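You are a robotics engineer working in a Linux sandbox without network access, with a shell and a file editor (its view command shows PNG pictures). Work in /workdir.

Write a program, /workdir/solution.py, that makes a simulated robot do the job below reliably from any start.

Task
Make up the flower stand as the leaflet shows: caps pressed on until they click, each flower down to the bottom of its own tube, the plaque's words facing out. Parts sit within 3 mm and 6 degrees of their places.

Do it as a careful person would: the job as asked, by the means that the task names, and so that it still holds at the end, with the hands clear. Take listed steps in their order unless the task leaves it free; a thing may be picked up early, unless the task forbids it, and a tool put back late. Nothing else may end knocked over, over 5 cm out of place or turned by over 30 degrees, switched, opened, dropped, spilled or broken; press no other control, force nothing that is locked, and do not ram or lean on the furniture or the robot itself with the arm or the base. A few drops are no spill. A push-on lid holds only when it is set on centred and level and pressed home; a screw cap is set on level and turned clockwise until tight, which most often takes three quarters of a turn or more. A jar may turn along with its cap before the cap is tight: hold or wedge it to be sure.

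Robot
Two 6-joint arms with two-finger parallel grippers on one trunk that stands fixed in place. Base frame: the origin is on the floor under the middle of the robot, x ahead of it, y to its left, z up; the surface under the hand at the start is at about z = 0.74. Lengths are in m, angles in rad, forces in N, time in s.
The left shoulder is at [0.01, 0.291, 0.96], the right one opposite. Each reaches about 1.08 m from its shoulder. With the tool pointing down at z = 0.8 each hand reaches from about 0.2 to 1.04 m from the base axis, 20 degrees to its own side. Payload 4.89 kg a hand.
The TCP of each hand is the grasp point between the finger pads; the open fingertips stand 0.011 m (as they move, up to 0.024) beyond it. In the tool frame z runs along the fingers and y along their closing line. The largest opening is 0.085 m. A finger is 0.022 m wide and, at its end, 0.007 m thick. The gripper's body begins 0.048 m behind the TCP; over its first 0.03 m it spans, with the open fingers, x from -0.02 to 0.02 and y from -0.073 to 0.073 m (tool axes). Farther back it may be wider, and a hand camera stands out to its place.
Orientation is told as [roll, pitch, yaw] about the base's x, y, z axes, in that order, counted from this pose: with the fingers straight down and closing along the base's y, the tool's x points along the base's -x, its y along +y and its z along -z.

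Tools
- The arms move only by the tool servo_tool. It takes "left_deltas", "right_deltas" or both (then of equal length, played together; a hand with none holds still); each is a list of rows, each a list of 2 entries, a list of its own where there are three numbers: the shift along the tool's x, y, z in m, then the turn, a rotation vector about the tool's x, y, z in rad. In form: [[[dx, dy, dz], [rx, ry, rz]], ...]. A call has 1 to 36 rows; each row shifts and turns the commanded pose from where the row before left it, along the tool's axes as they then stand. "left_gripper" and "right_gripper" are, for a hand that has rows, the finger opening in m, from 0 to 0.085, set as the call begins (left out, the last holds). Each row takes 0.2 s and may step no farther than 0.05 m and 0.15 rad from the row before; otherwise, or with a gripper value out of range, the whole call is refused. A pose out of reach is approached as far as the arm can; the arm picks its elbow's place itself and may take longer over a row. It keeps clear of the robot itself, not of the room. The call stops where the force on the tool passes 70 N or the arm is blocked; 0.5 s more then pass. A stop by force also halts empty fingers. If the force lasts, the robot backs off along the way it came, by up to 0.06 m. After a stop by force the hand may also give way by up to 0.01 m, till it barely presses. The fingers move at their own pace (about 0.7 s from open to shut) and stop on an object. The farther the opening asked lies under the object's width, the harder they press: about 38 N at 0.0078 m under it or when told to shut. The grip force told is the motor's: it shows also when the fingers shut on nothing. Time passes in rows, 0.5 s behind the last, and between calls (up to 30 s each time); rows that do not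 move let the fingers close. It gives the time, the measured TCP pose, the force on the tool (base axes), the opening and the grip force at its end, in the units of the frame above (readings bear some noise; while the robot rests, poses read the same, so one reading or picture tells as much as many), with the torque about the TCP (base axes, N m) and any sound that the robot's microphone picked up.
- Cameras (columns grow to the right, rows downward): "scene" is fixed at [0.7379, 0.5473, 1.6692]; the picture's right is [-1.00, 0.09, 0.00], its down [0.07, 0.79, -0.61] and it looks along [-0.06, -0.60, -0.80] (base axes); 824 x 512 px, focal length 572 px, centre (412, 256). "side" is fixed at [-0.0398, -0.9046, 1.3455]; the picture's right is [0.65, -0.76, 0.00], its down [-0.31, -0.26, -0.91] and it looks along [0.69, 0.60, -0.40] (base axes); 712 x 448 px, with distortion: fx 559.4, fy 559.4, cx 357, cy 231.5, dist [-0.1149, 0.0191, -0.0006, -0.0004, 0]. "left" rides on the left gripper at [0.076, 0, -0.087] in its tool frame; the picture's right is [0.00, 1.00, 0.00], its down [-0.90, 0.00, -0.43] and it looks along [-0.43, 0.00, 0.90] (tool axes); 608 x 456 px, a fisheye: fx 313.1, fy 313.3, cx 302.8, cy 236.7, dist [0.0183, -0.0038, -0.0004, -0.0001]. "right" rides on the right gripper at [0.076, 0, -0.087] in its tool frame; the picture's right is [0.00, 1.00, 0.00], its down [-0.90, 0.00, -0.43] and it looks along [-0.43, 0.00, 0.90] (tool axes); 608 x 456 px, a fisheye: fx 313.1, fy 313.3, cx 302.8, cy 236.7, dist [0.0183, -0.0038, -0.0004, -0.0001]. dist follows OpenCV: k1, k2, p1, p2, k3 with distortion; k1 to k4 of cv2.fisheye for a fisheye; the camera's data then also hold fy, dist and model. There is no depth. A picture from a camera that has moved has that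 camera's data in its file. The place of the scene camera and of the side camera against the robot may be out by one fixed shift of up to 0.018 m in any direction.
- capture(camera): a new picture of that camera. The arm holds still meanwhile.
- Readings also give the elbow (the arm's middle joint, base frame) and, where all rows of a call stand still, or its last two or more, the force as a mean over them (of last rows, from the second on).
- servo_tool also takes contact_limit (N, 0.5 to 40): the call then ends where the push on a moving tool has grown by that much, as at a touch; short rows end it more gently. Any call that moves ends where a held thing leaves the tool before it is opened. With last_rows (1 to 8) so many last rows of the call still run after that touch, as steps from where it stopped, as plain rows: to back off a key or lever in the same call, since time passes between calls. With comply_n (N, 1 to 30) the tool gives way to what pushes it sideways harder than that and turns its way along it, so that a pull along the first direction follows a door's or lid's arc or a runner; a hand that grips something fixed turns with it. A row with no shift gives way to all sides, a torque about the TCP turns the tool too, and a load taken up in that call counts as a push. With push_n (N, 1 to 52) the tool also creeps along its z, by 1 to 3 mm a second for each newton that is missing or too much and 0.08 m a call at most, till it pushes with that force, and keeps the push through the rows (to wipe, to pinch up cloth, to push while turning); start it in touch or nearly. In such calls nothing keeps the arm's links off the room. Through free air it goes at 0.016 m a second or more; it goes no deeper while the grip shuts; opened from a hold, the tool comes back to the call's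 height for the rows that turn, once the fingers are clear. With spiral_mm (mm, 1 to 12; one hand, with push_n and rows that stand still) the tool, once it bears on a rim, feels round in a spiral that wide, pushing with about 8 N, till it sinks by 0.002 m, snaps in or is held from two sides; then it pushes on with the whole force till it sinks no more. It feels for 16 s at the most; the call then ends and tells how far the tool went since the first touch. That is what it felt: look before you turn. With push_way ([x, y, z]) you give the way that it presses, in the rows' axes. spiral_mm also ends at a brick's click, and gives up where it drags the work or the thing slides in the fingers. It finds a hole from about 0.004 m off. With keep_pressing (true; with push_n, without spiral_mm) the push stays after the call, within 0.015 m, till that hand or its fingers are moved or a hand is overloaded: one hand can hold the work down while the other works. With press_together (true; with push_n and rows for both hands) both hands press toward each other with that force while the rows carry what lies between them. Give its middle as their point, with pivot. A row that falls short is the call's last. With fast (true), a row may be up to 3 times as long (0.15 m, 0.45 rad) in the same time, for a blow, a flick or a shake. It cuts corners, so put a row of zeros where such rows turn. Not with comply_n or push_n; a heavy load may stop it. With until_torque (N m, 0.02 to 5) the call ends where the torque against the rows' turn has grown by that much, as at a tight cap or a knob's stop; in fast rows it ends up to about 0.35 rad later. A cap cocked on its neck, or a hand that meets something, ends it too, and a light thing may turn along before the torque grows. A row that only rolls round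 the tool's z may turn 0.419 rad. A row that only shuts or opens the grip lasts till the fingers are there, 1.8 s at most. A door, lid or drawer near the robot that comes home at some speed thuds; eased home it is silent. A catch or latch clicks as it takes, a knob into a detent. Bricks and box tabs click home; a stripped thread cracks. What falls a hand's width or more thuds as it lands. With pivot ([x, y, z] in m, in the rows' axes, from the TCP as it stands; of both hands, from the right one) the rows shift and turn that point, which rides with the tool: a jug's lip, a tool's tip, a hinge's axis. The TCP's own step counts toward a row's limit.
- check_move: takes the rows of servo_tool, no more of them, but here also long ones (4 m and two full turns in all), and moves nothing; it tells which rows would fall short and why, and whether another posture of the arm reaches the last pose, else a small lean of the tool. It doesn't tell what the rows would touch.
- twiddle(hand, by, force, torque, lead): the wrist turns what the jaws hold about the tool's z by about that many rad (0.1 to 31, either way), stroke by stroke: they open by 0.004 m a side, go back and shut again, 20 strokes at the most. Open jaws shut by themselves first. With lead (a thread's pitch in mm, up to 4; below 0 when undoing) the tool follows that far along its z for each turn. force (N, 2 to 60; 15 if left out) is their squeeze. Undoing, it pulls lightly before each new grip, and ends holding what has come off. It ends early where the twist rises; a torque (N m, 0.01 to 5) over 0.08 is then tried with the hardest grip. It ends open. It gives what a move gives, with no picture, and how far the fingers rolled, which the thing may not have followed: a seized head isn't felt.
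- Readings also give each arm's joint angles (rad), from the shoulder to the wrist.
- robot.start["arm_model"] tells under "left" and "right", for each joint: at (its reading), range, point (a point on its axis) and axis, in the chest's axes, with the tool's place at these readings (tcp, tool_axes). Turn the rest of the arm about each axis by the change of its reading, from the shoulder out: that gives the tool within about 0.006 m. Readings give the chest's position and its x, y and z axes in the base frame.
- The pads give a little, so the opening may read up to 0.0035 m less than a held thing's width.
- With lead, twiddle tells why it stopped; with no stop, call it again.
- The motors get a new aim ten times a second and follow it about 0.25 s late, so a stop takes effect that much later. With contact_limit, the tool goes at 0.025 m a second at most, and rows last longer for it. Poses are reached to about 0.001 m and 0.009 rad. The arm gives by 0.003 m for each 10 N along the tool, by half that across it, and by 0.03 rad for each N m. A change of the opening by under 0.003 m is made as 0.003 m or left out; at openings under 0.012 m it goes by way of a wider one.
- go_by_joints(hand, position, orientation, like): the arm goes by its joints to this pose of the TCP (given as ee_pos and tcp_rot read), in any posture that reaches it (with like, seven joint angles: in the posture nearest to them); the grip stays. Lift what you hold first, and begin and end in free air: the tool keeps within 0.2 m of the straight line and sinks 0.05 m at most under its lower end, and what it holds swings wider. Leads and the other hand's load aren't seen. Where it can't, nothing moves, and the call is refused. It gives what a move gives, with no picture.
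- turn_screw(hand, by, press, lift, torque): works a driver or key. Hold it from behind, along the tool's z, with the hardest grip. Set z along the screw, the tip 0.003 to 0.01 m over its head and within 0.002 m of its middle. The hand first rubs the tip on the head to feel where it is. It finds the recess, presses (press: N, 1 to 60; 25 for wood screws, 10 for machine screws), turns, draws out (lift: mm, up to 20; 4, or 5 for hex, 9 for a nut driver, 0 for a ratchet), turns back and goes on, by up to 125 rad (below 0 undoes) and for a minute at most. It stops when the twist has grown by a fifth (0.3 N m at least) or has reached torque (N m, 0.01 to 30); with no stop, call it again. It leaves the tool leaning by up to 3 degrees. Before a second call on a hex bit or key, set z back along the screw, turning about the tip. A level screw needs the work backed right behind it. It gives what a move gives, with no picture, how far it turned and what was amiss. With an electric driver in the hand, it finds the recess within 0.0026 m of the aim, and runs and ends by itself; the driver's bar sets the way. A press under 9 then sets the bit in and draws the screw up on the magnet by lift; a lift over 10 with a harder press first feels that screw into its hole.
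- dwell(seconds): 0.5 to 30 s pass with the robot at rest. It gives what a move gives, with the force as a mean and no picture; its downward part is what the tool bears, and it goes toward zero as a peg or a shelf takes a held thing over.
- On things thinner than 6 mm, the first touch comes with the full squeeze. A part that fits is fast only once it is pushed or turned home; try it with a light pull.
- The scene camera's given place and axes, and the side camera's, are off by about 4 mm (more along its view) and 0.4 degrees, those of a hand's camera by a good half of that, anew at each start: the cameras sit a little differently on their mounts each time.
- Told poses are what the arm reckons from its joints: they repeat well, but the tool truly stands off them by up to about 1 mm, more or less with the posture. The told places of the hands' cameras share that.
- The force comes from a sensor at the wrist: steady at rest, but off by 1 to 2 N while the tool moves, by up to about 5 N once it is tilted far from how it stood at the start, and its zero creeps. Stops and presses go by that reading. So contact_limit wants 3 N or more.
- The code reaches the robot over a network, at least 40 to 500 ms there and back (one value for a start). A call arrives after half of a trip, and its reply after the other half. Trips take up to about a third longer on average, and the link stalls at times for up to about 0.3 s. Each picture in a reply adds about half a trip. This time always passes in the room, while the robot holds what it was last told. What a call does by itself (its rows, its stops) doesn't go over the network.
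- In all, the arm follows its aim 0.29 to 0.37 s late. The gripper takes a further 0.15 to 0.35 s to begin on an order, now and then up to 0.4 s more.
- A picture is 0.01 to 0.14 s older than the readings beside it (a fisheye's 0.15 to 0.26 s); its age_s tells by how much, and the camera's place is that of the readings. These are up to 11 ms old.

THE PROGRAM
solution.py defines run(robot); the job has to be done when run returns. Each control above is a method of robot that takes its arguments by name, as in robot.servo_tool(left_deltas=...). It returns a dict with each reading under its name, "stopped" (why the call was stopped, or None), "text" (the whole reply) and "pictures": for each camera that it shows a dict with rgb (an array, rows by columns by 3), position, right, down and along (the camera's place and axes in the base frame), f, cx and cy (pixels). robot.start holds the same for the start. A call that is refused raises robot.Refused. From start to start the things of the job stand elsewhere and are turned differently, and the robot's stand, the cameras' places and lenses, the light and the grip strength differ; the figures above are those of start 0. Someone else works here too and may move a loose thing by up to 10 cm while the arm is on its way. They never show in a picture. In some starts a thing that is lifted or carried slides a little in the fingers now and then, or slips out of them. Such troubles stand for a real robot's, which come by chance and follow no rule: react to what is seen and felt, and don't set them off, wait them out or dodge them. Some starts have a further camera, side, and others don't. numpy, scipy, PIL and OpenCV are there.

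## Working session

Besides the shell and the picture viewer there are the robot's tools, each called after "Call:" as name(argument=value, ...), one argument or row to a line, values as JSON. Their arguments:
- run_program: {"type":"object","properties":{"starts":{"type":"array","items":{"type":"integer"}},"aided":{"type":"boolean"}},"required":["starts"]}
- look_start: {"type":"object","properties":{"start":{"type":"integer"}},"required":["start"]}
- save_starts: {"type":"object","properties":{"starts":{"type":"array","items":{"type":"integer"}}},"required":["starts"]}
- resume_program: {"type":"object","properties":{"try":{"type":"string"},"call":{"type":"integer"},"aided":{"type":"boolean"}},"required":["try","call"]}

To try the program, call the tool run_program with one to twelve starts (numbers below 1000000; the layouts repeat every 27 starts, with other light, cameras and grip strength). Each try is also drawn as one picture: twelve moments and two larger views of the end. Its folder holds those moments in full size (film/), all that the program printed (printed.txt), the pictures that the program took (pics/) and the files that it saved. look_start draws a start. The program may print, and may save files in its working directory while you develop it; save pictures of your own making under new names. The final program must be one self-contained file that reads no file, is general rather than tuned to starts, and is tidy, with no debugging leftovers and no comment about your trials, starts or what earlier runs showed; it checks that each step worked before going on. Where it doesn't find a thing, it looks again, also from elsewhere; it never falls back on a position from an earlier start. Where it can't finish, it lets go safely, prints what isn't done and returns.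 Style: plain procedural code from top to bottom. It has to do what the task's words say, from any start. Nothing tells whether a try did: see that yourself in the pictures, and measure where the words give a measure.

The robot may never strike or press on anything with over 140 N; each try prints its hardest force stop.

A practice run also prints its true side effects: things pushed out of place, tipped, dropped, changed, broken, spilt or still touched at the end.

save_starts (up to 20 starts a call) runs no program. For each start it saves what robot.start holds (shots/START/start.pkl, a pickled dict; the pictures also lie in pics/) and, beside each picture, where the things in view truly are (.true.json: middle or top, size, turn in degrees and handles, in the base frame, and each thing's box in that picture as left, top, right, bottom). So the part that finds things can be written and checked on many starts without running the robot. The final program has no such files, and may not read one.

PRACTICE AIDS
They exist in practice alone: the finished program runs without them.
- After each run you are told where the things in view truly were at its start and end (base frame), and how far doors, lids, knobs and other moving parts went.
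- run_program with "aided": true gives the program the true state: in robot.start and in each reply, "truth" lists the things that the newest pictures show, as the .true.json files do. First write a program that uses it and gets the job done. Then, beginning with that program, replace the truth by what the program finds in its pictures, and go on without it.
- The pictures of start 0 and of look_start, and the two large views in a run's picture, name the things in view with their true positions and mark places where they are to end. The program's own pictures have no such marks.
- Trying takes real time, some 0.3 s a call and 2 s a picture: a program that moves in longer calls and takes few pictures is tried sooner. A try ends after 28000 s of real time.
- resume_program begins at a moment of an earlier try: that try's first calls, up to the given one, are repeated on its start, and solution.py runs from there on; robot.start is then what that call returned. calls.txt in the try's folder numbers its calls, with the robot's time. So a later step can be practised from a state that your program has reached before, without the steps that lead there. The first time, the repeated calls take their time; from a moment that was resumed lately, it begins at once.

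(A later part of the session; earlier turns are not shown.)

```bash
cd /workdir && wc -l src/*.py solution.py && ls runs | tail -20
```

```text
   195 src/a_geometry.py
   100 src/b_models.py
   222 src/c_camera.py
   203 src/d_survey.py
   297 src/e_motion.py
   168 src/f_stock.py
   155 src/g_plan.py
   576 src/h_handle.py
  1968 solution.py
  3884 total
027_start3
027_start4
028_start1
028_start10
028_start12
028_start3
028_start4
028_start6
028_start7
028_start8
029_start6
029_start7
030_start6
031_start1
031_start3
031_start4
031_start6
032_start1
033_start4
034_start4
```

```bash
cd /workdir && cat src/a_geometry.py src/b_models.py src/c_camera.py
```

```text
"""Makes up the flower stand: posts, plaque, top rail, tubes, caps and flowers."""
import itertools
import math

import cv2
import numpy as np
from scipy import ndimage
from scipy.spatial import cKDTree
from scipy.spatial.transform import Rotation

HANDS = ('left', 'right')
OTHER = {'left': 'right', 'right': 'left'}
SIDE = {'left': 1.0, 'right': -1.0}
TABLE = 0.74
WIDE = 0.085
EX, EY, UP = np.eye(3)
DOWNWARD = np.diag([-1.0, 1.0, -1.0, 1.0])
S = {}


class Trouble(Exception):
    """A step did not work; it may be tried again."""


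# ------------------------------------------------------------------ geometry

def shift(x=0.0, y=0.0, z=0.0):
    T = np.eye(4)
    T[:3, 3] = x, y, z
    return T


def turn(x=0.0, y=0.0, z=0.0):
    T = np.eye(4)
    T[:3, :3] = cv2.Rodrigues(np.array([x, y, z], float))[0]
    return T


def small(v):
    return shift(*v[:3]) @ turn(*v[3:])


def inv(T):
    out = np.eye(4)
    out[:3, :3] = T[:3, :3].T
    out[:3, 3] = -T[:3, :3].T @ T[:3, 3]
    return out


def apply(T, points):
    return np.asarray(points) @ T[:3, :3].T + T[:3, 3]


def rotvec(T):
    return Rotation.from_matrix(T[:3, :3]).as_rotvec()


def norm(v):
    return np.linalg.norm(v, axis=-1)


def unit(v):
    v = np.asarray(v, float)
    return v / (norm(v)[..., None] + 1e-12)


def wrap(a):
    return (a + np.pi) % (2 * np.pi) - np.pi


def angle(a, b):
    return math.atan2(norm(np.cross(a, b)), np.dot(a, b))


def swing(a, b):
    """The least turn that brings direction a to direction b."""
    return turn(*unit(np.cross(a, b)) * angle(a, b))


def frame(origin, z, y):
    """The pose at origin with its z along z and its y as near to y as may be."""
    z = unit(z)
    x = np.cross(y, z)
    x = unit(x if norm(x) > 1e-6 else np.cross(np.roll(y, 1), z))
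    T = shift(*origin)
    T[:3, :3] = np.column_stack([x, np.cross(z, x), z])
    return T


def placed(T, origin):
    return shift(*(origin - T[:3, 3])) @ T


def at_height(T, z):
    return shift(z=z - T[2, 3]) @ T


def apart(A, B):
    """Distance and angle between two poses."""
    return norm(A[:3, 3] - B[:3, 3]), norm(rotvec(inv(A) @ B))


def tool_pose(p, yaw=0.0, lean=0.0):
    """Tool pose at p. With lean > 0 the fingers point that far towards the heading yaw."""
    return shift(*p) @ turn(z=yaw) @ turn(y=-lean) @ DOWNWARD


def box(centre, size):
    return np.array([np.subtract(centre, np.divide(size, 2)), np.add(centre, np.divide(size, 2))])


def box_distance(points, boxes):
    """Signed distance from each point to the nearest box."""
    d = np.abs(points[:, None] - boxes.mean(1)) - (boxes[:, 1] - boxes[:, 0]) / 2
    return (norm(np.maximum(d, 0)) + np.minimum(d.max(2), 0)).min(1)


def box_points(boxes, pitch, skin=True):
    """A lattice of points on the boxes' surfaces, or throughout them."""
    out = []
    for low, high in boxes:
        axes = [np.linspace(a, b, math.ceil((b - a) / pitch) + 1) for a, b in zip(low, high)]
        p = np.stack(np.meshgrid(*axes), -1).reshape(-1, 3)
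        out.append(p[((p == low) | (p == high)).any(1)] if skin else p)
    return np.vstack(out)


def first_hit(eye, points, solids):
    """At what share of the way from the eye to each point the first solid is met. A solid is a pose with its boxes."""
    out = np.ones(len(points))
    for T, boxes in solids:
        start = apply(inv(T), eye)
        way = apply(inv(T), points) - start
        t = (boxes - start)[None] / (way[:, None, None] + 1e-12)
        enter, leave = t.min(2).max(2), t.max(2).min(2)
        out = np.minimum(out, np.where((enter < leave) & (leave > 0), enter, 1).min(1))
    return out


def hidden(eye, points, solids):
    return first_hit(eye, points, solids) < 1


# ------------------------------------------------------------------ the robot's shape

def fingertip(opening):
    """How far the fingertips stand beyond the TCP."""
    return math.sqrt(0.0575 ** 2 - (opening / 2 - 0.0055) ** 2) - 0.033


def hand_boxes(opening):
    """Boxes round the fingers, the gripper's body and its camera, in the tool frame."""
    h, t = opening / 2, fingertip(opening)
    finger = np.array([[(-0.011, h, t - 0.012), (0.011, h + 0.009, t)],
                       [(-0.011, h, t - 0.038), (0.011, h + 0.016, t - 0.012)],
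                       [(-0.0135, h + 0.002, t - 0.05), (0.0135, h + 0.031, t - 0.036)],
                       [(-0.0195, h / 2, t - 0.072), (0.0195, h / 2 + 0.048, t - 0.048)]])
    body = np.array([[(-0.02, -0.07, -0.11), (0.02, 0.07, -0.05)],
                     [(-0.038, -0.04, -0.16), (0.038, 0.04, -0.075)],
                     [(0.04, -0.025, -0.13), (0.108, 0.025, -0.072)]])
    return np.vstack([finger, np.sort(finger * (1, -1, 1), axis=1), body])


def arm_solution(hand, T):
    """Joint angles, spare reach and the corners of the arm's links at a tool pose."""
    side, z = SIDE[hand], T[:3, 2]
    root = np.array([0.06, 0.42 * side, 0.96])
    w = T[:3, 3] - 0.242 * z - root
    heading = math.atan2(w[1], w[0]) + side * math.asin(0.134 / max(math.hypot(w[0], w[1]), 0.14))
    u = np.array([math.cos(heading), math.sin(heading), 0.0])
    n = np.array([-u[1], u[0], 0.0])
    a = unit([-z[2] * n[1], z[2] * n[0], z[0] * n[1] - z[1] * n[0]])
    wrist = w - 0.1 * a
    r, h = wrist @ u, wrist[2]
    elbow = math.acos(min(1.0, max(-1.0, (r * r + h * h - 0.425 ** 2 - 0.392 ** 2) / (2 * 0.425 * 0.392))))
    shoulder = math.atan2(r, h) - math.atan2(0.392 * math.sin(elbow), 0.425 + 0.392 * math.cos(elbow))
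    pitch = shoulder + elbow + math.atan2(a[2], a @ u)
    bend = math.acos(min(1.0, max(-1.0, side * (z @ n))))
    roll = math.atan2(a @ T[:3, 1], -a @ T[:3, 0])
    middle = 0.425 * (math.sin(shoulder) * u + math.cos(shoulder) * UP)
    links = root + np.array([w + 0.09 * z, w, wrist, r * u + h * UP, middle, middle - 0.134 * side * n, -0.134 * side * n])
    return np.array([heading, shoulder, elbow, pitch, bend, roll]), 0.817 - math.hypot(r, h), links


def ease(hand, T):
    """How well the arm reaches a pose: 1 for easily, 0 or less for not at all."""
    (heading, shoulder, elbow, pitch, bend, roll), spare, _ = arm_solution(hand, T)
    return min(1.0, (spare - 0.012) / 0.06, (2.6 - elbow) / 0.3, (pitch + 1.0) / 0.3, (bend - 0.35) / 0.3,
               (2.79 - bend) / 0.3, (2.95 - abs(roll)) / 0.2, (SIDE[hand] * heading + 1.25) / 0.2)


def arm_points(hand, T):
    """Points along the middle of the arm's links, from the wrist to the shoulder."""
    links = arm_solution(hand, T)[2]
    return np.vstack([np.linspace(a, b, n) for a, b, n in zip(links, links[1:], (3, 4, 4, 10, 3, 8))])


# ------------------------------------------------------------------ the parts' shapes
# A row of edges holds a point, the edge's direction and the normals of the two faces that meet there.

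def line_edges(a, b, n1, n2, pitch):
    count = max(2, round(norm(b - a) / pitch))
    share = np.linspace(0.0, 1.0, count) * 0.9 + 0.05 if count > 4 else np.linspace(0.25, 0.75, count)
    return np.hstack([a + share[:, None] * (b - a), np.tile(np.r_[unit(b - a), n1, n2], (count, 1))])


def box_edges(corners, pitch=0.004):
    centre, half, out = corners.mean(0), np.diag(corners[1] - corners[0]) / 2, []
    for k, s, t in itertools.product(range(3), (-1, 1), (-1, 1)):
        a, b = s * half[k - 1], t * half[k - 2]
        out.append(line_edges(centre + a + b - half[k], centre + a + b + half[k], unit(a), unit(b), pitch))
    return np.vstack(out)


def rim_edges(centre, radius, facing, outward, count=24):
    a = (np.arange(count) + 0.5) * 2 * np.pi / count
    radial = np.stack([np.cos(a), np.sin(a), 0 * a], 1)
    return np.hstack([centre + radius * radial, np.cross(UP, radial), np.tile(facing * UP, (count, 1)), outward * radial])


def slot_edges(centre, size, facing):
    half, out = np.diag([size[0], size[1], 0.0]) / 2, []
    for k, s in itertools.product((0, 1), (-1, 1)):
        middle = centre + s * half[k]
        out.append(line_edges(middle - half[1 - k], middle + half[1 - k], facing * UP, -s * unit(half[k]), 0.004))
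    return np.vstack(out)


def hole_edges(y, z, facing):
    """The row of four round holes between two mortises that base and rail share."""
    return np.vstack([rim_edges((x, y, z), 0.0135, facing, -1) for x in SOCKETS]
                     + [slot_edges((x, y, z), (0.0112, 0.0312), facing) for x in MORTISES])


def shape(colour, boxes, edges=(), holes=(), barrel=None, flips=()):
    """A part's model. A barrel is (radius, low end, high end) round z; flips are the turns that leave it alike."""
    boxes = np.array(boxes)
    edges = np.vstack([np.zeros((0, 12)), *edges] + ([] if barrel else [box_edges(b) for b in boxes]))
    holes = np.vstack([np.zeros((0, 12)), *holes])
    skin = box_points(boxes, 0.012 if colour == 'paper' else 0.005)
    alike = [np.eye(4)] + [turn(*np.pi * axis) for axis in flips]
    if barrel:
        skin[:, :2] *= 1.12 * np.abs(skin[:, :2]).max(1, keepdims=True) / (norm(skin[:, :2])[:, None] + 1e-9)
        alike = [turn(z=a) for a in np.arange(24) * np.pi / 12]
    return dict(colour=colour, boxes=boxes, edges=edges, holes=holes, barrel=barrel, skin=skin, alike=alike)


def flower_shape(stem, neck, length, width):
    """Stem, calyx and head. The origin is the stem's tip; z runs up the stem."""
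    boxes = [box((0, 0, (low + high) / 2), (size, size, high - low))
             for low, high, size in ((0, stem, 0.005), (stem, neck, 0.011), (neck, length, 0.9 * width))]
    return shape('stem', boxes, [rim_edges((0, 0, 0), 0.0027, -1, 1, 8)], barrel=(0.0027, 0.0, stem))


SOCKETS = (-0.093, -0.031, 0.031, 0.093)
MORTISES = (-0.137, 0.137)
ROW, SLOT = 0.008, -0.030
FLOWERS = {'rose': (0.138, 0.148, 0.184, 0.045), 'daisy': (0.175, 0.183, 0.196, 0.052),
           'gerbera': (0.142, 0.148, 0.159, 0.055), 'carnation': (0.163, 0.18, 0.219, 0.051)}
SHAPES = {
    'base': shape('slate', [box((0, 0, -0.012), (0.32, 0.084, 0.024))],
                  holes=[hole_edges(ROW, 0, 1), slot_edges((0, SLOT, 0), (0.0712, 0.0042), 1)]),
    'rail': shape('walnut', [box((0, 0, 0), (0.31, 0.048, 0.012))],
                  holes=[hole_edges(0, 0.006, 1), hole_edges(0, -0.006, -1)], flips=(EX, EY, UP)),
    'post': shape('walnut', [box((0, 0, 0), (0.018, 0.048, 0.0514)), box((0, 0, 0), (0.01, 0.03, 0.0794))], flips=(EX, EY, UP)),
    'plaque': shape('warm', [box((0, 0, 0), (0.07, 0.003, 0.052))]),
    'holder': shape('warm', [box((0, 0, 0), (0.07, 0.003, 0.052)), box((0, 0, -0.022), (0.1, 0.04, 0.02))]),
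    'block': shape('warm', [box((0, 0, -0.022), (0.1, 0.04, 0.02))]),
    'leaflet': shape('paper', [box((0, 0.002, 0), (0.42, 0.004, 0.314))]),
    'backdrop': shape('paper', [box((0, 0.15, 0.08), (0.254, 0.08, 0.16)), box((0, 0.238, 0.25), (1.7, 0.001, 0.5))]),
    'tube': shape('glass', [box((0, 0, 0), (0.022, 0.022, 0.115))], [rim_edges((0, 0, 0.0575), 0.0125, 1, 1)],
                  barrel=(0.0125, -0.045, 0.0575)),
    'tint': shape('glass', [box((0, 0, 0), (0.022, 0.022, 0.115))],
                  [rim_edges((0, 0, 0.0575), 0.0125, 1, 1), rim_edges((0, 0, -0.058), 0.0105, -1, 1, 16)], barrel=(0.0106, -0.055, 0.052)),
    'cap': shape('rubber', [box((0, 0, 0), (0.028, 0.028, 0.014))],
                 [rim_edges((0, 0, z), 0.0155, np.sign(z), 1, 36) for z in (-0.007, 0.007)],
                 [rim_edges((0, 0, 0.007), 0.006, 1, -1, 12)], barrel=(0.0155, -0.007, 0.007)),
    **{name: flower_shape(*sizes) for name, sizes in FLOWERS.items()}}

PARTS = ('rail', 'post', 'plaque', 'tube', 'cap', *FLOWERS)

# The slots in the order of work: the part, where its origin ends in the base's frame, and how far it goes in.
HOLE_DEPTH, TUBE_TOP, FLOWER_DEPTH = 0.016, 0.099, 0.1155
SLOTS = ([('post', (x, ROW, 0.0257), 0.0148) for x in MORTISES]
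         + [('plaque', (0, SLOT, 0.026 - HOLE_DEPTH), HOLE_DEPTH), ('rail', (0, ROW, 0.0574), 0.0148)]
         + [('tube', (x, ROW, TUBE_TOP - 0.0575), 0.0634 + HOLE_DEPTH) for x in SOCKETS]
         + [('cap', (x, ROW, TUBE_TOP - 0.002), 0.009) for x in SOCKETS]
         + sorted([(name, (x, ROW, TUBE_TOP + 0.005 - FLOWER_DEPTH), FLOWER_DEPTH) for name, x in zip(FLOWERS, SOCKETS)],
                  key=lambda entry: FLOWERS[entry[0]][2]))

# The room that the stand takes up, in the base's frame.
ENVELOPE = np.array([box((0, ROW, 0.1), (0.32, 0.05, 0.2)), box((0, SLOT, 0.05), (0.08, 0.02, 0.1))])

# A stem is taken by stages, which keeps the squeeze light; shut jaws would crush it.
STEM_GRIP = (0.012, 0.008, 0.0047)


# ------------------------------------------------------------------ pictures

MOUNT = frame((0.0757, 0, -0.0875), (-0.43, 0, 0.9028), -EX)

# Colours by their difference from the table's: hue in degrees, strength, and the log of brightness.
COLOURS = {'table': ((-181, 181), (0.0, 0.06), (-1.2, 9)),
           'paper': ((-155, -100), (0.045, 0.115), (-0.05, 9)),
           'slate': ((-150, -108), (0.145, 0.28), (-2.5, 0.2)),
           'grey': ((-165, -95), (0.0, 0.28), (-1.2, 9)),
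           'walnut': ((-20, 54), (0.07, 0.55), (-2.2, -0.2)),
           'warm': ((35, 80), (0.06, 0.55), (-0.9, 9)),
           'glass': ((72, 165), (0.06, 0.33), (-0.7, 0.3)),
           'rubber': ((145, 170), (0.55, 9), (-2.2, 9)),
           'stem': ((104, 134), (0.17, 0.9), (-1.6, 0.1)),
           'rose': ((30, 62), (0.55, 9), (-2.2, 9)),
           'daisy': ((-64, -40), (0.18, 0.58), (-2.2, 9)),
           'gerbera': ((-34, 2), (0.25, 9), (-2.2, 9)),
           'carnation': ((84, 103), (0.35, 9), (-2.2, 9)),
           'usable': ((-181, 181), (0.0, 99), (-99, 99))}
BIT = {name: 1 << k for k, name in enumerate(COLOURS)}


def camera_pose(view):
    return view['tool'] @ S['mount'][view['hand']] @ MOUNT


def project(view, points):
    """Pixels of base-frame points in a fisheye view."""
    x, y, z = np.moveaxis(apply(inv(camera_pose(view)).astype(points.dtype), points), -1, 0)
    f, fy, cx, cy, k = view['lens']
    r = np.sqrt(x * x + y * y) + 1e-9
    t = np.arctan2(r, z)
    q = np.minimum(t * t, 2.5)
    s = t * (1 + q * (k[0] + q * (k[1] + q * (k[2] + q * k[3])))) / r
    return np.stack([cx + f * x * s, cy + fy * y * s], -1)


def sample(image, uv, smooth=True):
    """The image's values at pixels; zero outside."""
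    flat = uv.reshape(-1, 2).astype(np.float32)
    grid = np.pad(flat, ((0, 512 - len(flat) % 512), (0, 0))).reshape(-1, 512, 2)
    out = cv2.remap(image, grid, None, cv2.INTER_LINEAR if smooth else cv2.INTER_NEAREST)
    return out.reshape((-1,) + image.shape[2:])[:len(flat)].reshape(uv.shape[:-1] + image.shape[2:])


def shows(view, colour, points):
    return sample(view['colours'], project(view, points), False) & BIT[colour] > 0


def coarse_rays(view):
    """The directions of every fourth pixel in the base frame, and their angles off the camera's axis."""
    f, fy, cx, cy, k = view['lens']
    rows, columns = view['rgb'].shape[:2]
    x, y = np.meshgrid((np.arange(1.5, columns, 4) - cx) / f, (np.arange(1.5, rows, 4) - cy) / fy)
    r = t = np.hypot(x, y) + 1e-9
    for _ in range(4):
        t = r / np.polyval([*k[::-1], 1], t * t)
    return np.stack([x / r * np.sin(t), y / r * np.sin(t), np.cos(t)], -1) @ camera_pose(view)[:3, :3].T, t


def table_colour(view, logs, on_table):
    """The log colour of the table in this view: the commonest colour there, near what it was before."""
    values = logs[on_table]
    tint = values[:, [0, 2]] - values[:, [1]]
    known = S['tints'][view['hand']]
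    centre = np.median(known, 0) if known else np.median(values, 0)
    for radius in (0.04, 0.025):
        near = norm(tint - (centre[[0, 2]] - centre[1])) < radius
        if near.sum() < 300:
            return centre
        centre = np.median(values[near], 0)
    known.append(centre)
    return centre


def make_view(hand, picture, tool, solids):
    """A picture with its pose and each pixel's colours. The solids are the robot's parts that may hide things."""
    rgb = np.asarray(picture['rgb'])
    view = dict(hand=hand, tool=tool, rgb=rgb,
                lens=(picture['f'], picture['fy'], picture['cx'], picture['cy'], [float(k) for k in picture['dist']]))
    rays, off_axis = coarse_rays(view)
    eye = camera_pose(view)[:3, 3]
    covered = hidden(eye, eye + rays.reshape(-1, 3), solids).reshape(off_axis.shape)
    free = cv2.erode(np.uint8(~covered & (off_axis < 1.08)), np.ones((3, 3))) > 0
    logs = np.log(cv2.GaussianBlur(rgb.astype(np.float32), (0, 0), 0.7) + 2)
    floor = eye + rays * ((TABLE - eye[2]) / np.minimum(rays[..., 2:], -1e-3))
    on_table = free & (np.abs(floor[..., 0] - 0.6) < 0.3) & (np.abs(floor[..., 1]) < 0.6)
    view['table'] = table_colour(view, logs[2::4, 2::4], on_table)
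    view['light'] = (rgb / np.exp(view['table'])).astype(np.float32) ** 2.2
    red, green, blue = np.moveaxis(logs - view['table'].astype(np.float32), -1, 0)
    measures = np.degrees(np.arctan2(green - blue, red - green)), np.hypot(green - blue, red - green), green
    view['colours'] = np.zeros(rgb.shape[:2], np.uint16)
    for name, bounds in COLOURS.items():
        inside = np.logical_and.reduce([(m >= low) & (m < high) for m, (low, high) in zip(measures, bounds)])
        view['colours'] |= inside * np.uint16(BIT[name])
    view['colours'] *= cv2.resize(np.uint8(free), rgb.shape[1::-1], interpolation=cv2.INTER_NEAREST)
    return view


def colour_mask(view, colour):
    return np.uint8(view['colours'] & BIT[colour] > 0)


# ------------------------------------------------------------------ fitting a shape to pictures

def outline(model, eye, with_holes):
    """The edges that show from an eye point, all in the part's frame, and which of them bound the part."""
    edges, holes = model['edges'], model['holes']
    rows = [edges, holes[(np.sum(holes[:, 6:9] * unit(eye - holes[:, :3]), 1) > 0.2) & with_holes]]
    if model['barrel']:
        radius, low, high = model['barrel']
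        towards = unit(eye * (1, 1, 0))
        lean = min(radius / (norm(eye[:2]) + 1e-9), 1.0)
        for s in (-1, 1):
            n = lean * towards + s * math.sqrt(1 - lean * lean) * np.cross(UP, towards)
            rows.append(line_edges(radius * n + low * UP, radius * n + high * UP, unit(n + towards), unit(n - towards), 0.004))
    rows = np.vstack(rows)
    sight = unit(eye - rows[:, :3])
    first, second = np.sum(rows[:, 6:9] * sight, 1) > 0, np.sum(rows[:, 9:] * sight, 1) > 0
    keep = (first | second) & (norm(np.cross(rows[:, 3:6], sight)) > 0.25)
    if not model['barrel']:
        keep &= ~hidden(eye, rows[:, :3], [(np.eye(4), model['boxes'] + [[2e-4], [-2e-4]])])
    return rows[keep], (first != second)[keep]


def find_edges(view, model, T, reach, by_colour, solids):
    """Looks across each edge of the posed model for the picture's edge.

    Gives rows of: the model's point, the way across, the offset found along it, a pixel's size there (zero if
    no edge was found) and whether the edge bounds the part.
    """
    eye = camera_pose(view)[:3, 3]
    if model is SHAPES['tube'] and abs(unit(eye - T[:3, 3]) @ T[:3, 2]) < 0.7:
        model = SHAPES['tint']
    rows, bounding = outline(model, apply(inv(T), eye), not by_colour)
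    points, along, outward = apply(T, rows[:, :3]), rows[:, 3:6] @ T[:3, :3].T, (rows[:, 6:9] + rows[:, 9:]) @ T[:3, :3].T
    uv = project(view, points)
    keep = (sample(colour_mask(view, 'usable'), uv, False) > 0) & ~hidden(eye, points, solids) & (bounding | (not by_colour))
    keep &= (uv.min(1) > reach + 3) & ((view['rgb'].shape[1::-1] - uv).min(1) > reach + 3)
    tinted = (rows[:, 2] < 0.055) & (model is SHAPES['tint'])
    keep &= bounding | ~tinted
    points, along, outward, uv, bounding, tinted = (a[keep] for a in (points, along, outward, uv, bounding, tinted))
    if not len(points):
        return np.zeros((0, 9))
    across = unit(np.cross(along, points - eye))
    across *= np.where(np.sum(across * outward, 1) < 0, -1, 1)[:, None]
    step = project(view, points + 1e-4 * across) - uv
    pixel = 1e-4 / norm(step)
    s = np.arange(-reach - 2, reach + 2.1, 1 / 3)
    spots = (uv[:, None, None] + s[:, None, None] * unit(step)[:, None, None]
             + np.array([-1.2, 0, 1.2])[:, None] * unit(project(view, points + 1e-4 * along) - uv)[:, None, None])
    if by_colour:
        profile = sample(colour_mask(view, model['colour']) * 255, spots).mean(2) / 255
        slope, least = -3 * ndimage.gaussian_filter1d(profile, 4, axis=1, order=1), 0.15
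    else:
        light = sample(view['light'], spots).mean(2)
        profile = light / (2.2 * (light.mean((1, 2), keepdims=True) + 0.01) ** 0.55)
        profile = profile @ np.array([[1 / 3, 2, 0], [1 / 3, -2, -2], [1 / 3, 0, 2]])
        slope, least = 3 * norm(ndimage.gaussian_filter1d(profile, 2.5, axis=1, order=1)), 0.018
        green = np.log(light[tinted] + 0.01) @ (-0.5, 1, -0.5)  # from the side, glass shows by its tint alone
        slope[tinted] = -1.5 * ndimage.gaussian_filter1d(green, 3.5, axis=1, order=1)
    left, middle, right, s = slope[:, 4:-6], slope[:, 5:-5], slope[:, 6:-4], s[5:-5]
    peaks = (middle > least) & (middle >= left) & (middle > right) & (middle > 0.3 * middle.max(1, keepdims=True))
    best = np.argmax(peaks * np.sqrt(np.abs(middle)) * np.exp(-(s / reach) ** 2), 1)
    left, middle, right, found = (a[np.arange(len(best)), best] for a in (left, middle, right, peaks))
    offset = s[best] + (left - right) / np.minimum(left - 2 * middle + right, -1e-9) / 6
    return np.column_stack([points, across, offset * found * pixel, pixel * found, bounding])


def lever(T, rows):
    """How the edges move across themselves as the pose T shifts and turns along its own axes."""
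    across = rows[:, 3:6] @ T[:3, :3]
    return np.hstack([across, np.cross(apply(inv(T), rows[:, :3]), across)])


def solve(J, rows, drift, sigma, reach):
    """The step that best explains the edges' offsets, heeding outliers little and the guess by its sigma."""
    found = rows[:, 7] > 0
    J, offsets = J[found] / rows[found, 7:8], rows[found, 6] / rows[found, 7]
    step, sigma = np.zeros(len(sigma)), np.asarray(sigma)
    for scale in np.geomspace(reach, reach / 4, 6):
        weight = 1 / (1 + ((offsets - J @ step) / scale) ** 2) ** 2 / max(1.0, reach / 3) ** 2
        step = np.linalg.solve(J.T @ (J * weight[:, None]) + np.diag(sigma ** -2.0), J.T @ (weight * offsets) - drift / sigma ** 2)
    return step


def fit(kind, guess, views, sigma, rough=(), fine=(3, 2, 1.5), solids=()):
    """Fits a part's pose to the views, first by its colour and then by the pictures' edges.

    Gives the pose and the share of the part's outline that the pictures bear out.
    """
    model, T = SHAPES[kind], guess
    for by_colour, reach in [(True, r) for r in rough] + [(False, r) for r in fine]:
        rows = np.vstack([find_edges(view, model, T, reach, by_colour, solids) for view in views])
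        drift = inv(guess) @ T
        T = T @ small(solve(lever(T, rows), rows, np.r_[drift[:3, 3], rotvec(drift)], sigma, reach))
    rows = rows[rows[:, 8] > 0]
    return T, np.sum(np.abs(rows[:, 6]) < 0.7 * reach * rows[:, 7]) / (len(rows) + 5)


def calibrate(views, base):
    """Finds how the cameras sit on the hands from views of the base, and the base's pose with it."""
    sigma = np.r_[[0.05, 0.05, 0.0005, 0.001, 0.001, 0.5], np.tile([0.002] * 3 + [0.004] * 3 + [0.001] * 3, 2)]
    total, slack = np.zeros(len(sigma)), {hand: np.zeros(3) for hand in HANDS}
    for reach in (8, 6, 4, 3, 2, 1.5):
        J, found = [], []
        for view in views:
            rows = find_edges(view, SHAPES['base'], shift(*slack[view['hand']]) @ base, reach, False, ())
            first = 6 + 9 * HANDS.index(view['hand'])
            J.append(np.zeros((len(rows), len(sigma))))
            J[-1][:, :6] = lever(base, rows)
            J[-1][:, first:first + 9] = np.hstack([-lever(view['tool'] @ S['mount'][view['hand']] @ MOUNT, rows), rows[:, 3:6]])
            found.append(rows)
        step = solve(np.vstack(J), np.vstack(found), total, sigma, reach)
        total += step
        base = base @ small(step[:6])
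        for hand, change in zip(HANDS, step[6:].reshape(2, 9)):
            S['mount'][hand] = S['mount'][hand] @ MOUNT @ small(change[:6]) @ inv(MOUNT)
            slack[hand] += change[6:]
    return base
```

Call:
run_program(
  starts=[3,4,6,7],
)

```text
start 3: the program ran to its end; ended at 1225 s after 612 calls; force stops 0; side effects: none; picture: runs/035_start3/film.png
truly, at the start (base frame, m): slate stand base middle [0.61, -0.057, 0.752], turned -91.0 degrees; stand post middle [0.9, 0.21, 0.78], turned 128.0 degrees; stand post middle [0.461, 0.308, 0.78], turned -32.0 degrees; top rail middle [0.428, -0.222, 0.746], turned 72.0 degrees; water tube middle [0.746, 0.319, 0.805], turned -96.0 degrees; short rose middle [0.578, -0.464, 0.752], turned -100.0 degrees; water tube middle [0.74, 0.259, 0.805], turned -96.0 degrees; short daisy middle [0.858, -0.438, 0.754], turned 2.0 degrees; water tube middle [0.734, 0.199, 0.805], turned -96.0 degrees; short gerbera middle [0.806, -0.381, 0.755], turned 77.0 degrees; water tube middle [0.728, 0.14, 0.805], turned -96.0 degrees; short carnation middle [0.757, -0.163, 0.755], turned 143.0 degrees; gift plaque middle [0.549, -0.336, 0.772], turned -100.0 degrees; tube cap middle [0.773, -0.048, 0.747], turned 85.0 degrees; tube cap middle [0.695, -0.083, 0.747], turned 59.0 degrees; tube cap middle [0.489, -0.011, 0.747], turned -1.0 degrees
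truly, at the end (base frame, m): slate stand base middle [0.61, -0.057, 0.752], turned -91.0 degrees; stand post middle [0.616, -0.194, 0.79], turned 89.0 degrees; stand post middle [0.62, 0.08, 0.79], turned -91.0 degrees; top rail middle [0.618, -0.057, 0.822], turned 89.0 degrees; water tube middle [0.619, 0.036, 0.805], turned -141.0 degrees; short rose middle [0.62, 0.037, 0.845], turned 81.0 degrees; water tube middle [0.618, -0.025, 0.805], turned -145.0 degrees; short daisy middle [0.617, -0.026, 0.851], turned 104.0 degrees; water tube middle [0.617, -0.149, 0.805], turned -126.0 degrees; short gerbera middle [0.617, -0.086, 0.832], turned -115.0 degrees; water tube middle [0.617, -0.088, 0.805], turned -81.0 degrees; short carnation middle [0.615, -0.151, 0.862], turned 124.0 degrees; gift plaque middle [0.58, -0.057, 0.774], turned -91.0 degrees; tube cap middle [0.617, -0.088, 0.861], turned 78.0 degrees; tube cap middle [0.617, -0.149, 0.861], turned -174.0 degrees; tube cap middle [0.619, 0.036, 0.861], turned -7.0 degrees
placed 16 cpu 117 |

start 4: the program ran to its end; ended at 1227 s after 662 calls; force stops 0; side effects: none; picture: runs/035_start4/film.png
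truly, at the start (base frame, m): slate stand base middle [0.759, 0.016, 0.752], turned -89.0 degrees; stand post middle [0.908, 0.166, 0.78], turned 176.0 degrees; stand post middle [0.545, 0.169, 0.78], turned -86.0 degrees; top rail middle [0.651, -0.088, 0.746], turned 98.0 degrees; water tube middle [0.903, 0.445, 0.805], turned -90.0 degrees; short rose middle [0.883, -0.099, 0.752], turned 43.0 degrees; water tube middle [0.903, 0.385, 0.805], turned -90.0 degrees; short daisy middle [0.91, -0.461, 0.754], turned 144.0 degrees; water tube middle [0.902, 0.325, 0.805], turned -90.0 degrees; short gerbera middle [0.743, -0.448, 0.755], turned 148.0 degrees; water tube middle [0.902, 0.265, 0.805], turned -90.0 degrees; short carnation middle [1.02, -0.338, 0.754], turned -162.0 degrees; gift plaque middle [0.747, -0.258, 0.772], turned -76.0 degrees; tube cap middle [0.6, 0.114, 0.747], turned 16.0 degrees; tube cap middle [0.644, 0.174, 0.747], turned -90.0 degrees; tube cap middle [0.975, 0.3, 0.747], turned 23.0 degrees
truly, at the end (base frame, m): slate stand base middle [0.759, 0.016, 0.752], turned -89.0 degrees; stand post middle [0.769, -0.121, 0.79], turned 91.0 degrees; stand post middle [0.767, 0.153, 0.79], turned -89.0 degrees; top rail middle [0.768, 0.016, 0.822], turned 90.0 degrees; water tube middle [0.767, 0.047, 0.805], turned -120.0 degrees; short rose middle [0.767, 0.109, 0.845], turned 94.0 degrees; water tube middle [0.767, 0.109, 0.805], turned -149.0 degrees; short daisy middle [0.766, 0.046, 0.851], turned 101.0 degrees; water tube middle [0.767, -0.014, 0.806], turned -148.0 degrees; short gerbera middle [0.767, -0.014, 0.832], turned -39.0 degrees; water tube middle [0.768, -0.077, 0.805], turned -118.0 degrees; short carnation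 middle [0.769, -0.079, 0.862], turned -177.0 degrees; gift plaque middle [0.73, 0.016, 0.774], turned -89.0 degrees; tube cap middle [0.767, 0.047, 0.861], turned 7.0 degrees; tube cap middle [0.768, -0.014, 0.861], turned -83.0 degrees; tube cap middle [0.768, -0.077, 0.861], turned 35.0 degrees
placed 16 cpu 119 | TROUBLE no way to take hold of the cap

start 6: the program ran to its end; ended at 1450 s after 664 calls; force stops 0; side effects: none; picture: runs/035_start6/film.png
truly, at the start (base frame, m): slate stand base middle [0.666, -0.145, 0.752], turned -91.0 degrees; stand post middle [0.816, -0.026, 0.78], turned 127.0 degrees; stand post middle [0.758, 0.393, 0.78], turned 67.0 degrees; top rail middle [0.553, -0.115, 0.746], turned -89.0 degrees; water tube middle [0.769, 0.297, 0.805], turned -86.0 degrees; short rose middle [0.413, -0.32, 0.752], turned 131.0 degrees; water tube middle [0.772, 0.237, 0.805], turned -86.0 degrees; short daisy middle [0.797, -0.638, 0.754], turned -84.0 degrees; water tube middle [0.776, 0.177, 0.805], turned -86.0 degrees; short gerbera middle [0.635, -0.575, 0.755], turned 84.0 degrees; water tube middle [0.78, 0.117, 0.805], turned -86.0 degrees; short carnation middle [0.883, -0.537, 0.755], turned 14.0 degrees; gift plaque middle [0.691, -0.388, 0.772], turned -71.0 degrees; tube cap middle [0.572, 0.205, 0.747], turned -111.0 degrees; tube cap middle [0.755, -0.136, 0.747], turned 172.0 degrees; tube cap middle [0.632, 0.257, 0.747], turned -16.0 degrees
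truly, at the end (base frame, m): slate stand base middle [0.666, -0.145, 0.752], turned -91.0 degrees; stand post middle [0.676, -0.008, 0.79], turned 89.0 degrees; stand post middle [0.673, -0.282, 0.79], turned 89.0 degrees; top rail middle [0.674, -0.146, 0.822], turned -91.0 degrees; water tube middle [0.673, -0.238, 0.805], turned -134.0 degrees; short rose middle [0.675, -0.052, 0.845], turned 79.0 degrees; water tube middle [0.675, -0.177, 0.805], turned -90.0 degrees; short daisy middle [0.673, -0.116, 0.851], turned 104.0 degrees; water tube middle [0.674, -0.115, 0.805], turned -83.0 degrees; short gerbera middle [0.676, -0.176, 0.832], turned 106.0 degrees; water tube middle [0.675, -0.052, 0.805], turned -87.0 degrees; short carnation middle [0.671, -0.24, 0.862], turned 108.0 degrees; gift plaque middle [0.637, -0.144, 0.774], turned -91.0 degrees; tube cap middle [0.674, -0.115, 0.861], turned -124.0 degrees; tube cap middle [0.673, -0.238, 0.861], turned -1.0 degrees; tube cap middle [0.675, -0.052, 0.861], turned -46.0 degrees
placed 16 cpu 143 | TROUBLE the rail does not sit in its place

start 7: the program ran to its end; ended at 1444 s after 722 calls; force stops 0; side effects: none; picture: runs/035_start7/film.png
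truly, at the start (base frame, m): slate stand base middle [0.61, 0.094, 0.752], turned -83.0 degrees; stand post middle [0.494, 0.479, 0.78], turned -100.0 degrees; stand post middle [0.557, 0.404, 0.78], turned -168.0 degrees; top rail middle [0.477, -0.022, 0.746], turned -84.0 degrees; water tube middle [0.752, 0.497, 0.805], turned -99.0 degrees; short rose middle [0.462, -0.219, 0.752], turned 43.0 degrees; water tube middle [0.742, 0.438, 0.805], turned -99.0 degrees; short daisy middle [0.748, -0.464, 0.754], turned -99.0 degrees; water tube middle [0.733, 0.379, 0.805], turned -99.0 degrees; short gerbera middle [0.867, -0.22, 0.755], turned -121.0 degrees; water tube middle [0.723, 0.32, 0.805], turned -99.0 degrees; short carnation middle [0.726, 0.06, 0.755], turned 0.0 degrees; gift plaque middle [0.598, -0.172, 0.772], turned -95.0 degrees; tube cap middle [0.479, 0.324, 0.747], turned 37.0 degrees; tube cap middle [0.478, 0.408, 0.747], turned -71.0 degrees; tube cap middle [0.852, 0.483, 0.747], turned -156.0 degrees
truly, at the end (base frame, m): slate stand base middle [0.61, 0.094, 0.752], turned -83.0 degrees; stand post middle [0.601, 0.231, 0.79], turned -83.0 degrees; stand post middle [0.634, -0.041, 0.79], turned 97.0 degrees; top rail middle [0.617, 0.095, 0.822], turned -83.0 degrees; water tube middle [0.606, 0.187, 0.805], turned -120.0 degrees; short rose middle [0.608, 0.187, 0.845], turned 87.0 degrees; water tube middle [0.629, 0.003, 0.805], turned -120.0 degrees; short daisy middle [0.613, 0.124, 0.851], turned 88.0 degrees; water tube middle [0.621, 0.064, 0.805], turned -154.0 degrees; short gerbera middle [0.62, 0.063, 0.832], turned -24.0 degrees; water tube middle [0.613, 0.125, 0.805], turned -153.0 degrees; short carnation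 middle [0.63, 0.001, 0.862], turned 152.0 degrees; gift plaque middle [0.58, 0.091, 0.774], turned -83.0 degrees; tube cap middle [0.606, 0.187, 0.861], turned 36.0 degrees; tube cap middle [0.629, 0.003, 0.861], turned -107.0 degrees; tube cap middle [0.621, 0.064, 0.861], turned 157.0 degrees
placed 16 cpu 177 | TROUBLE no loose tube was found | TROUBLE no loose tube was found
```

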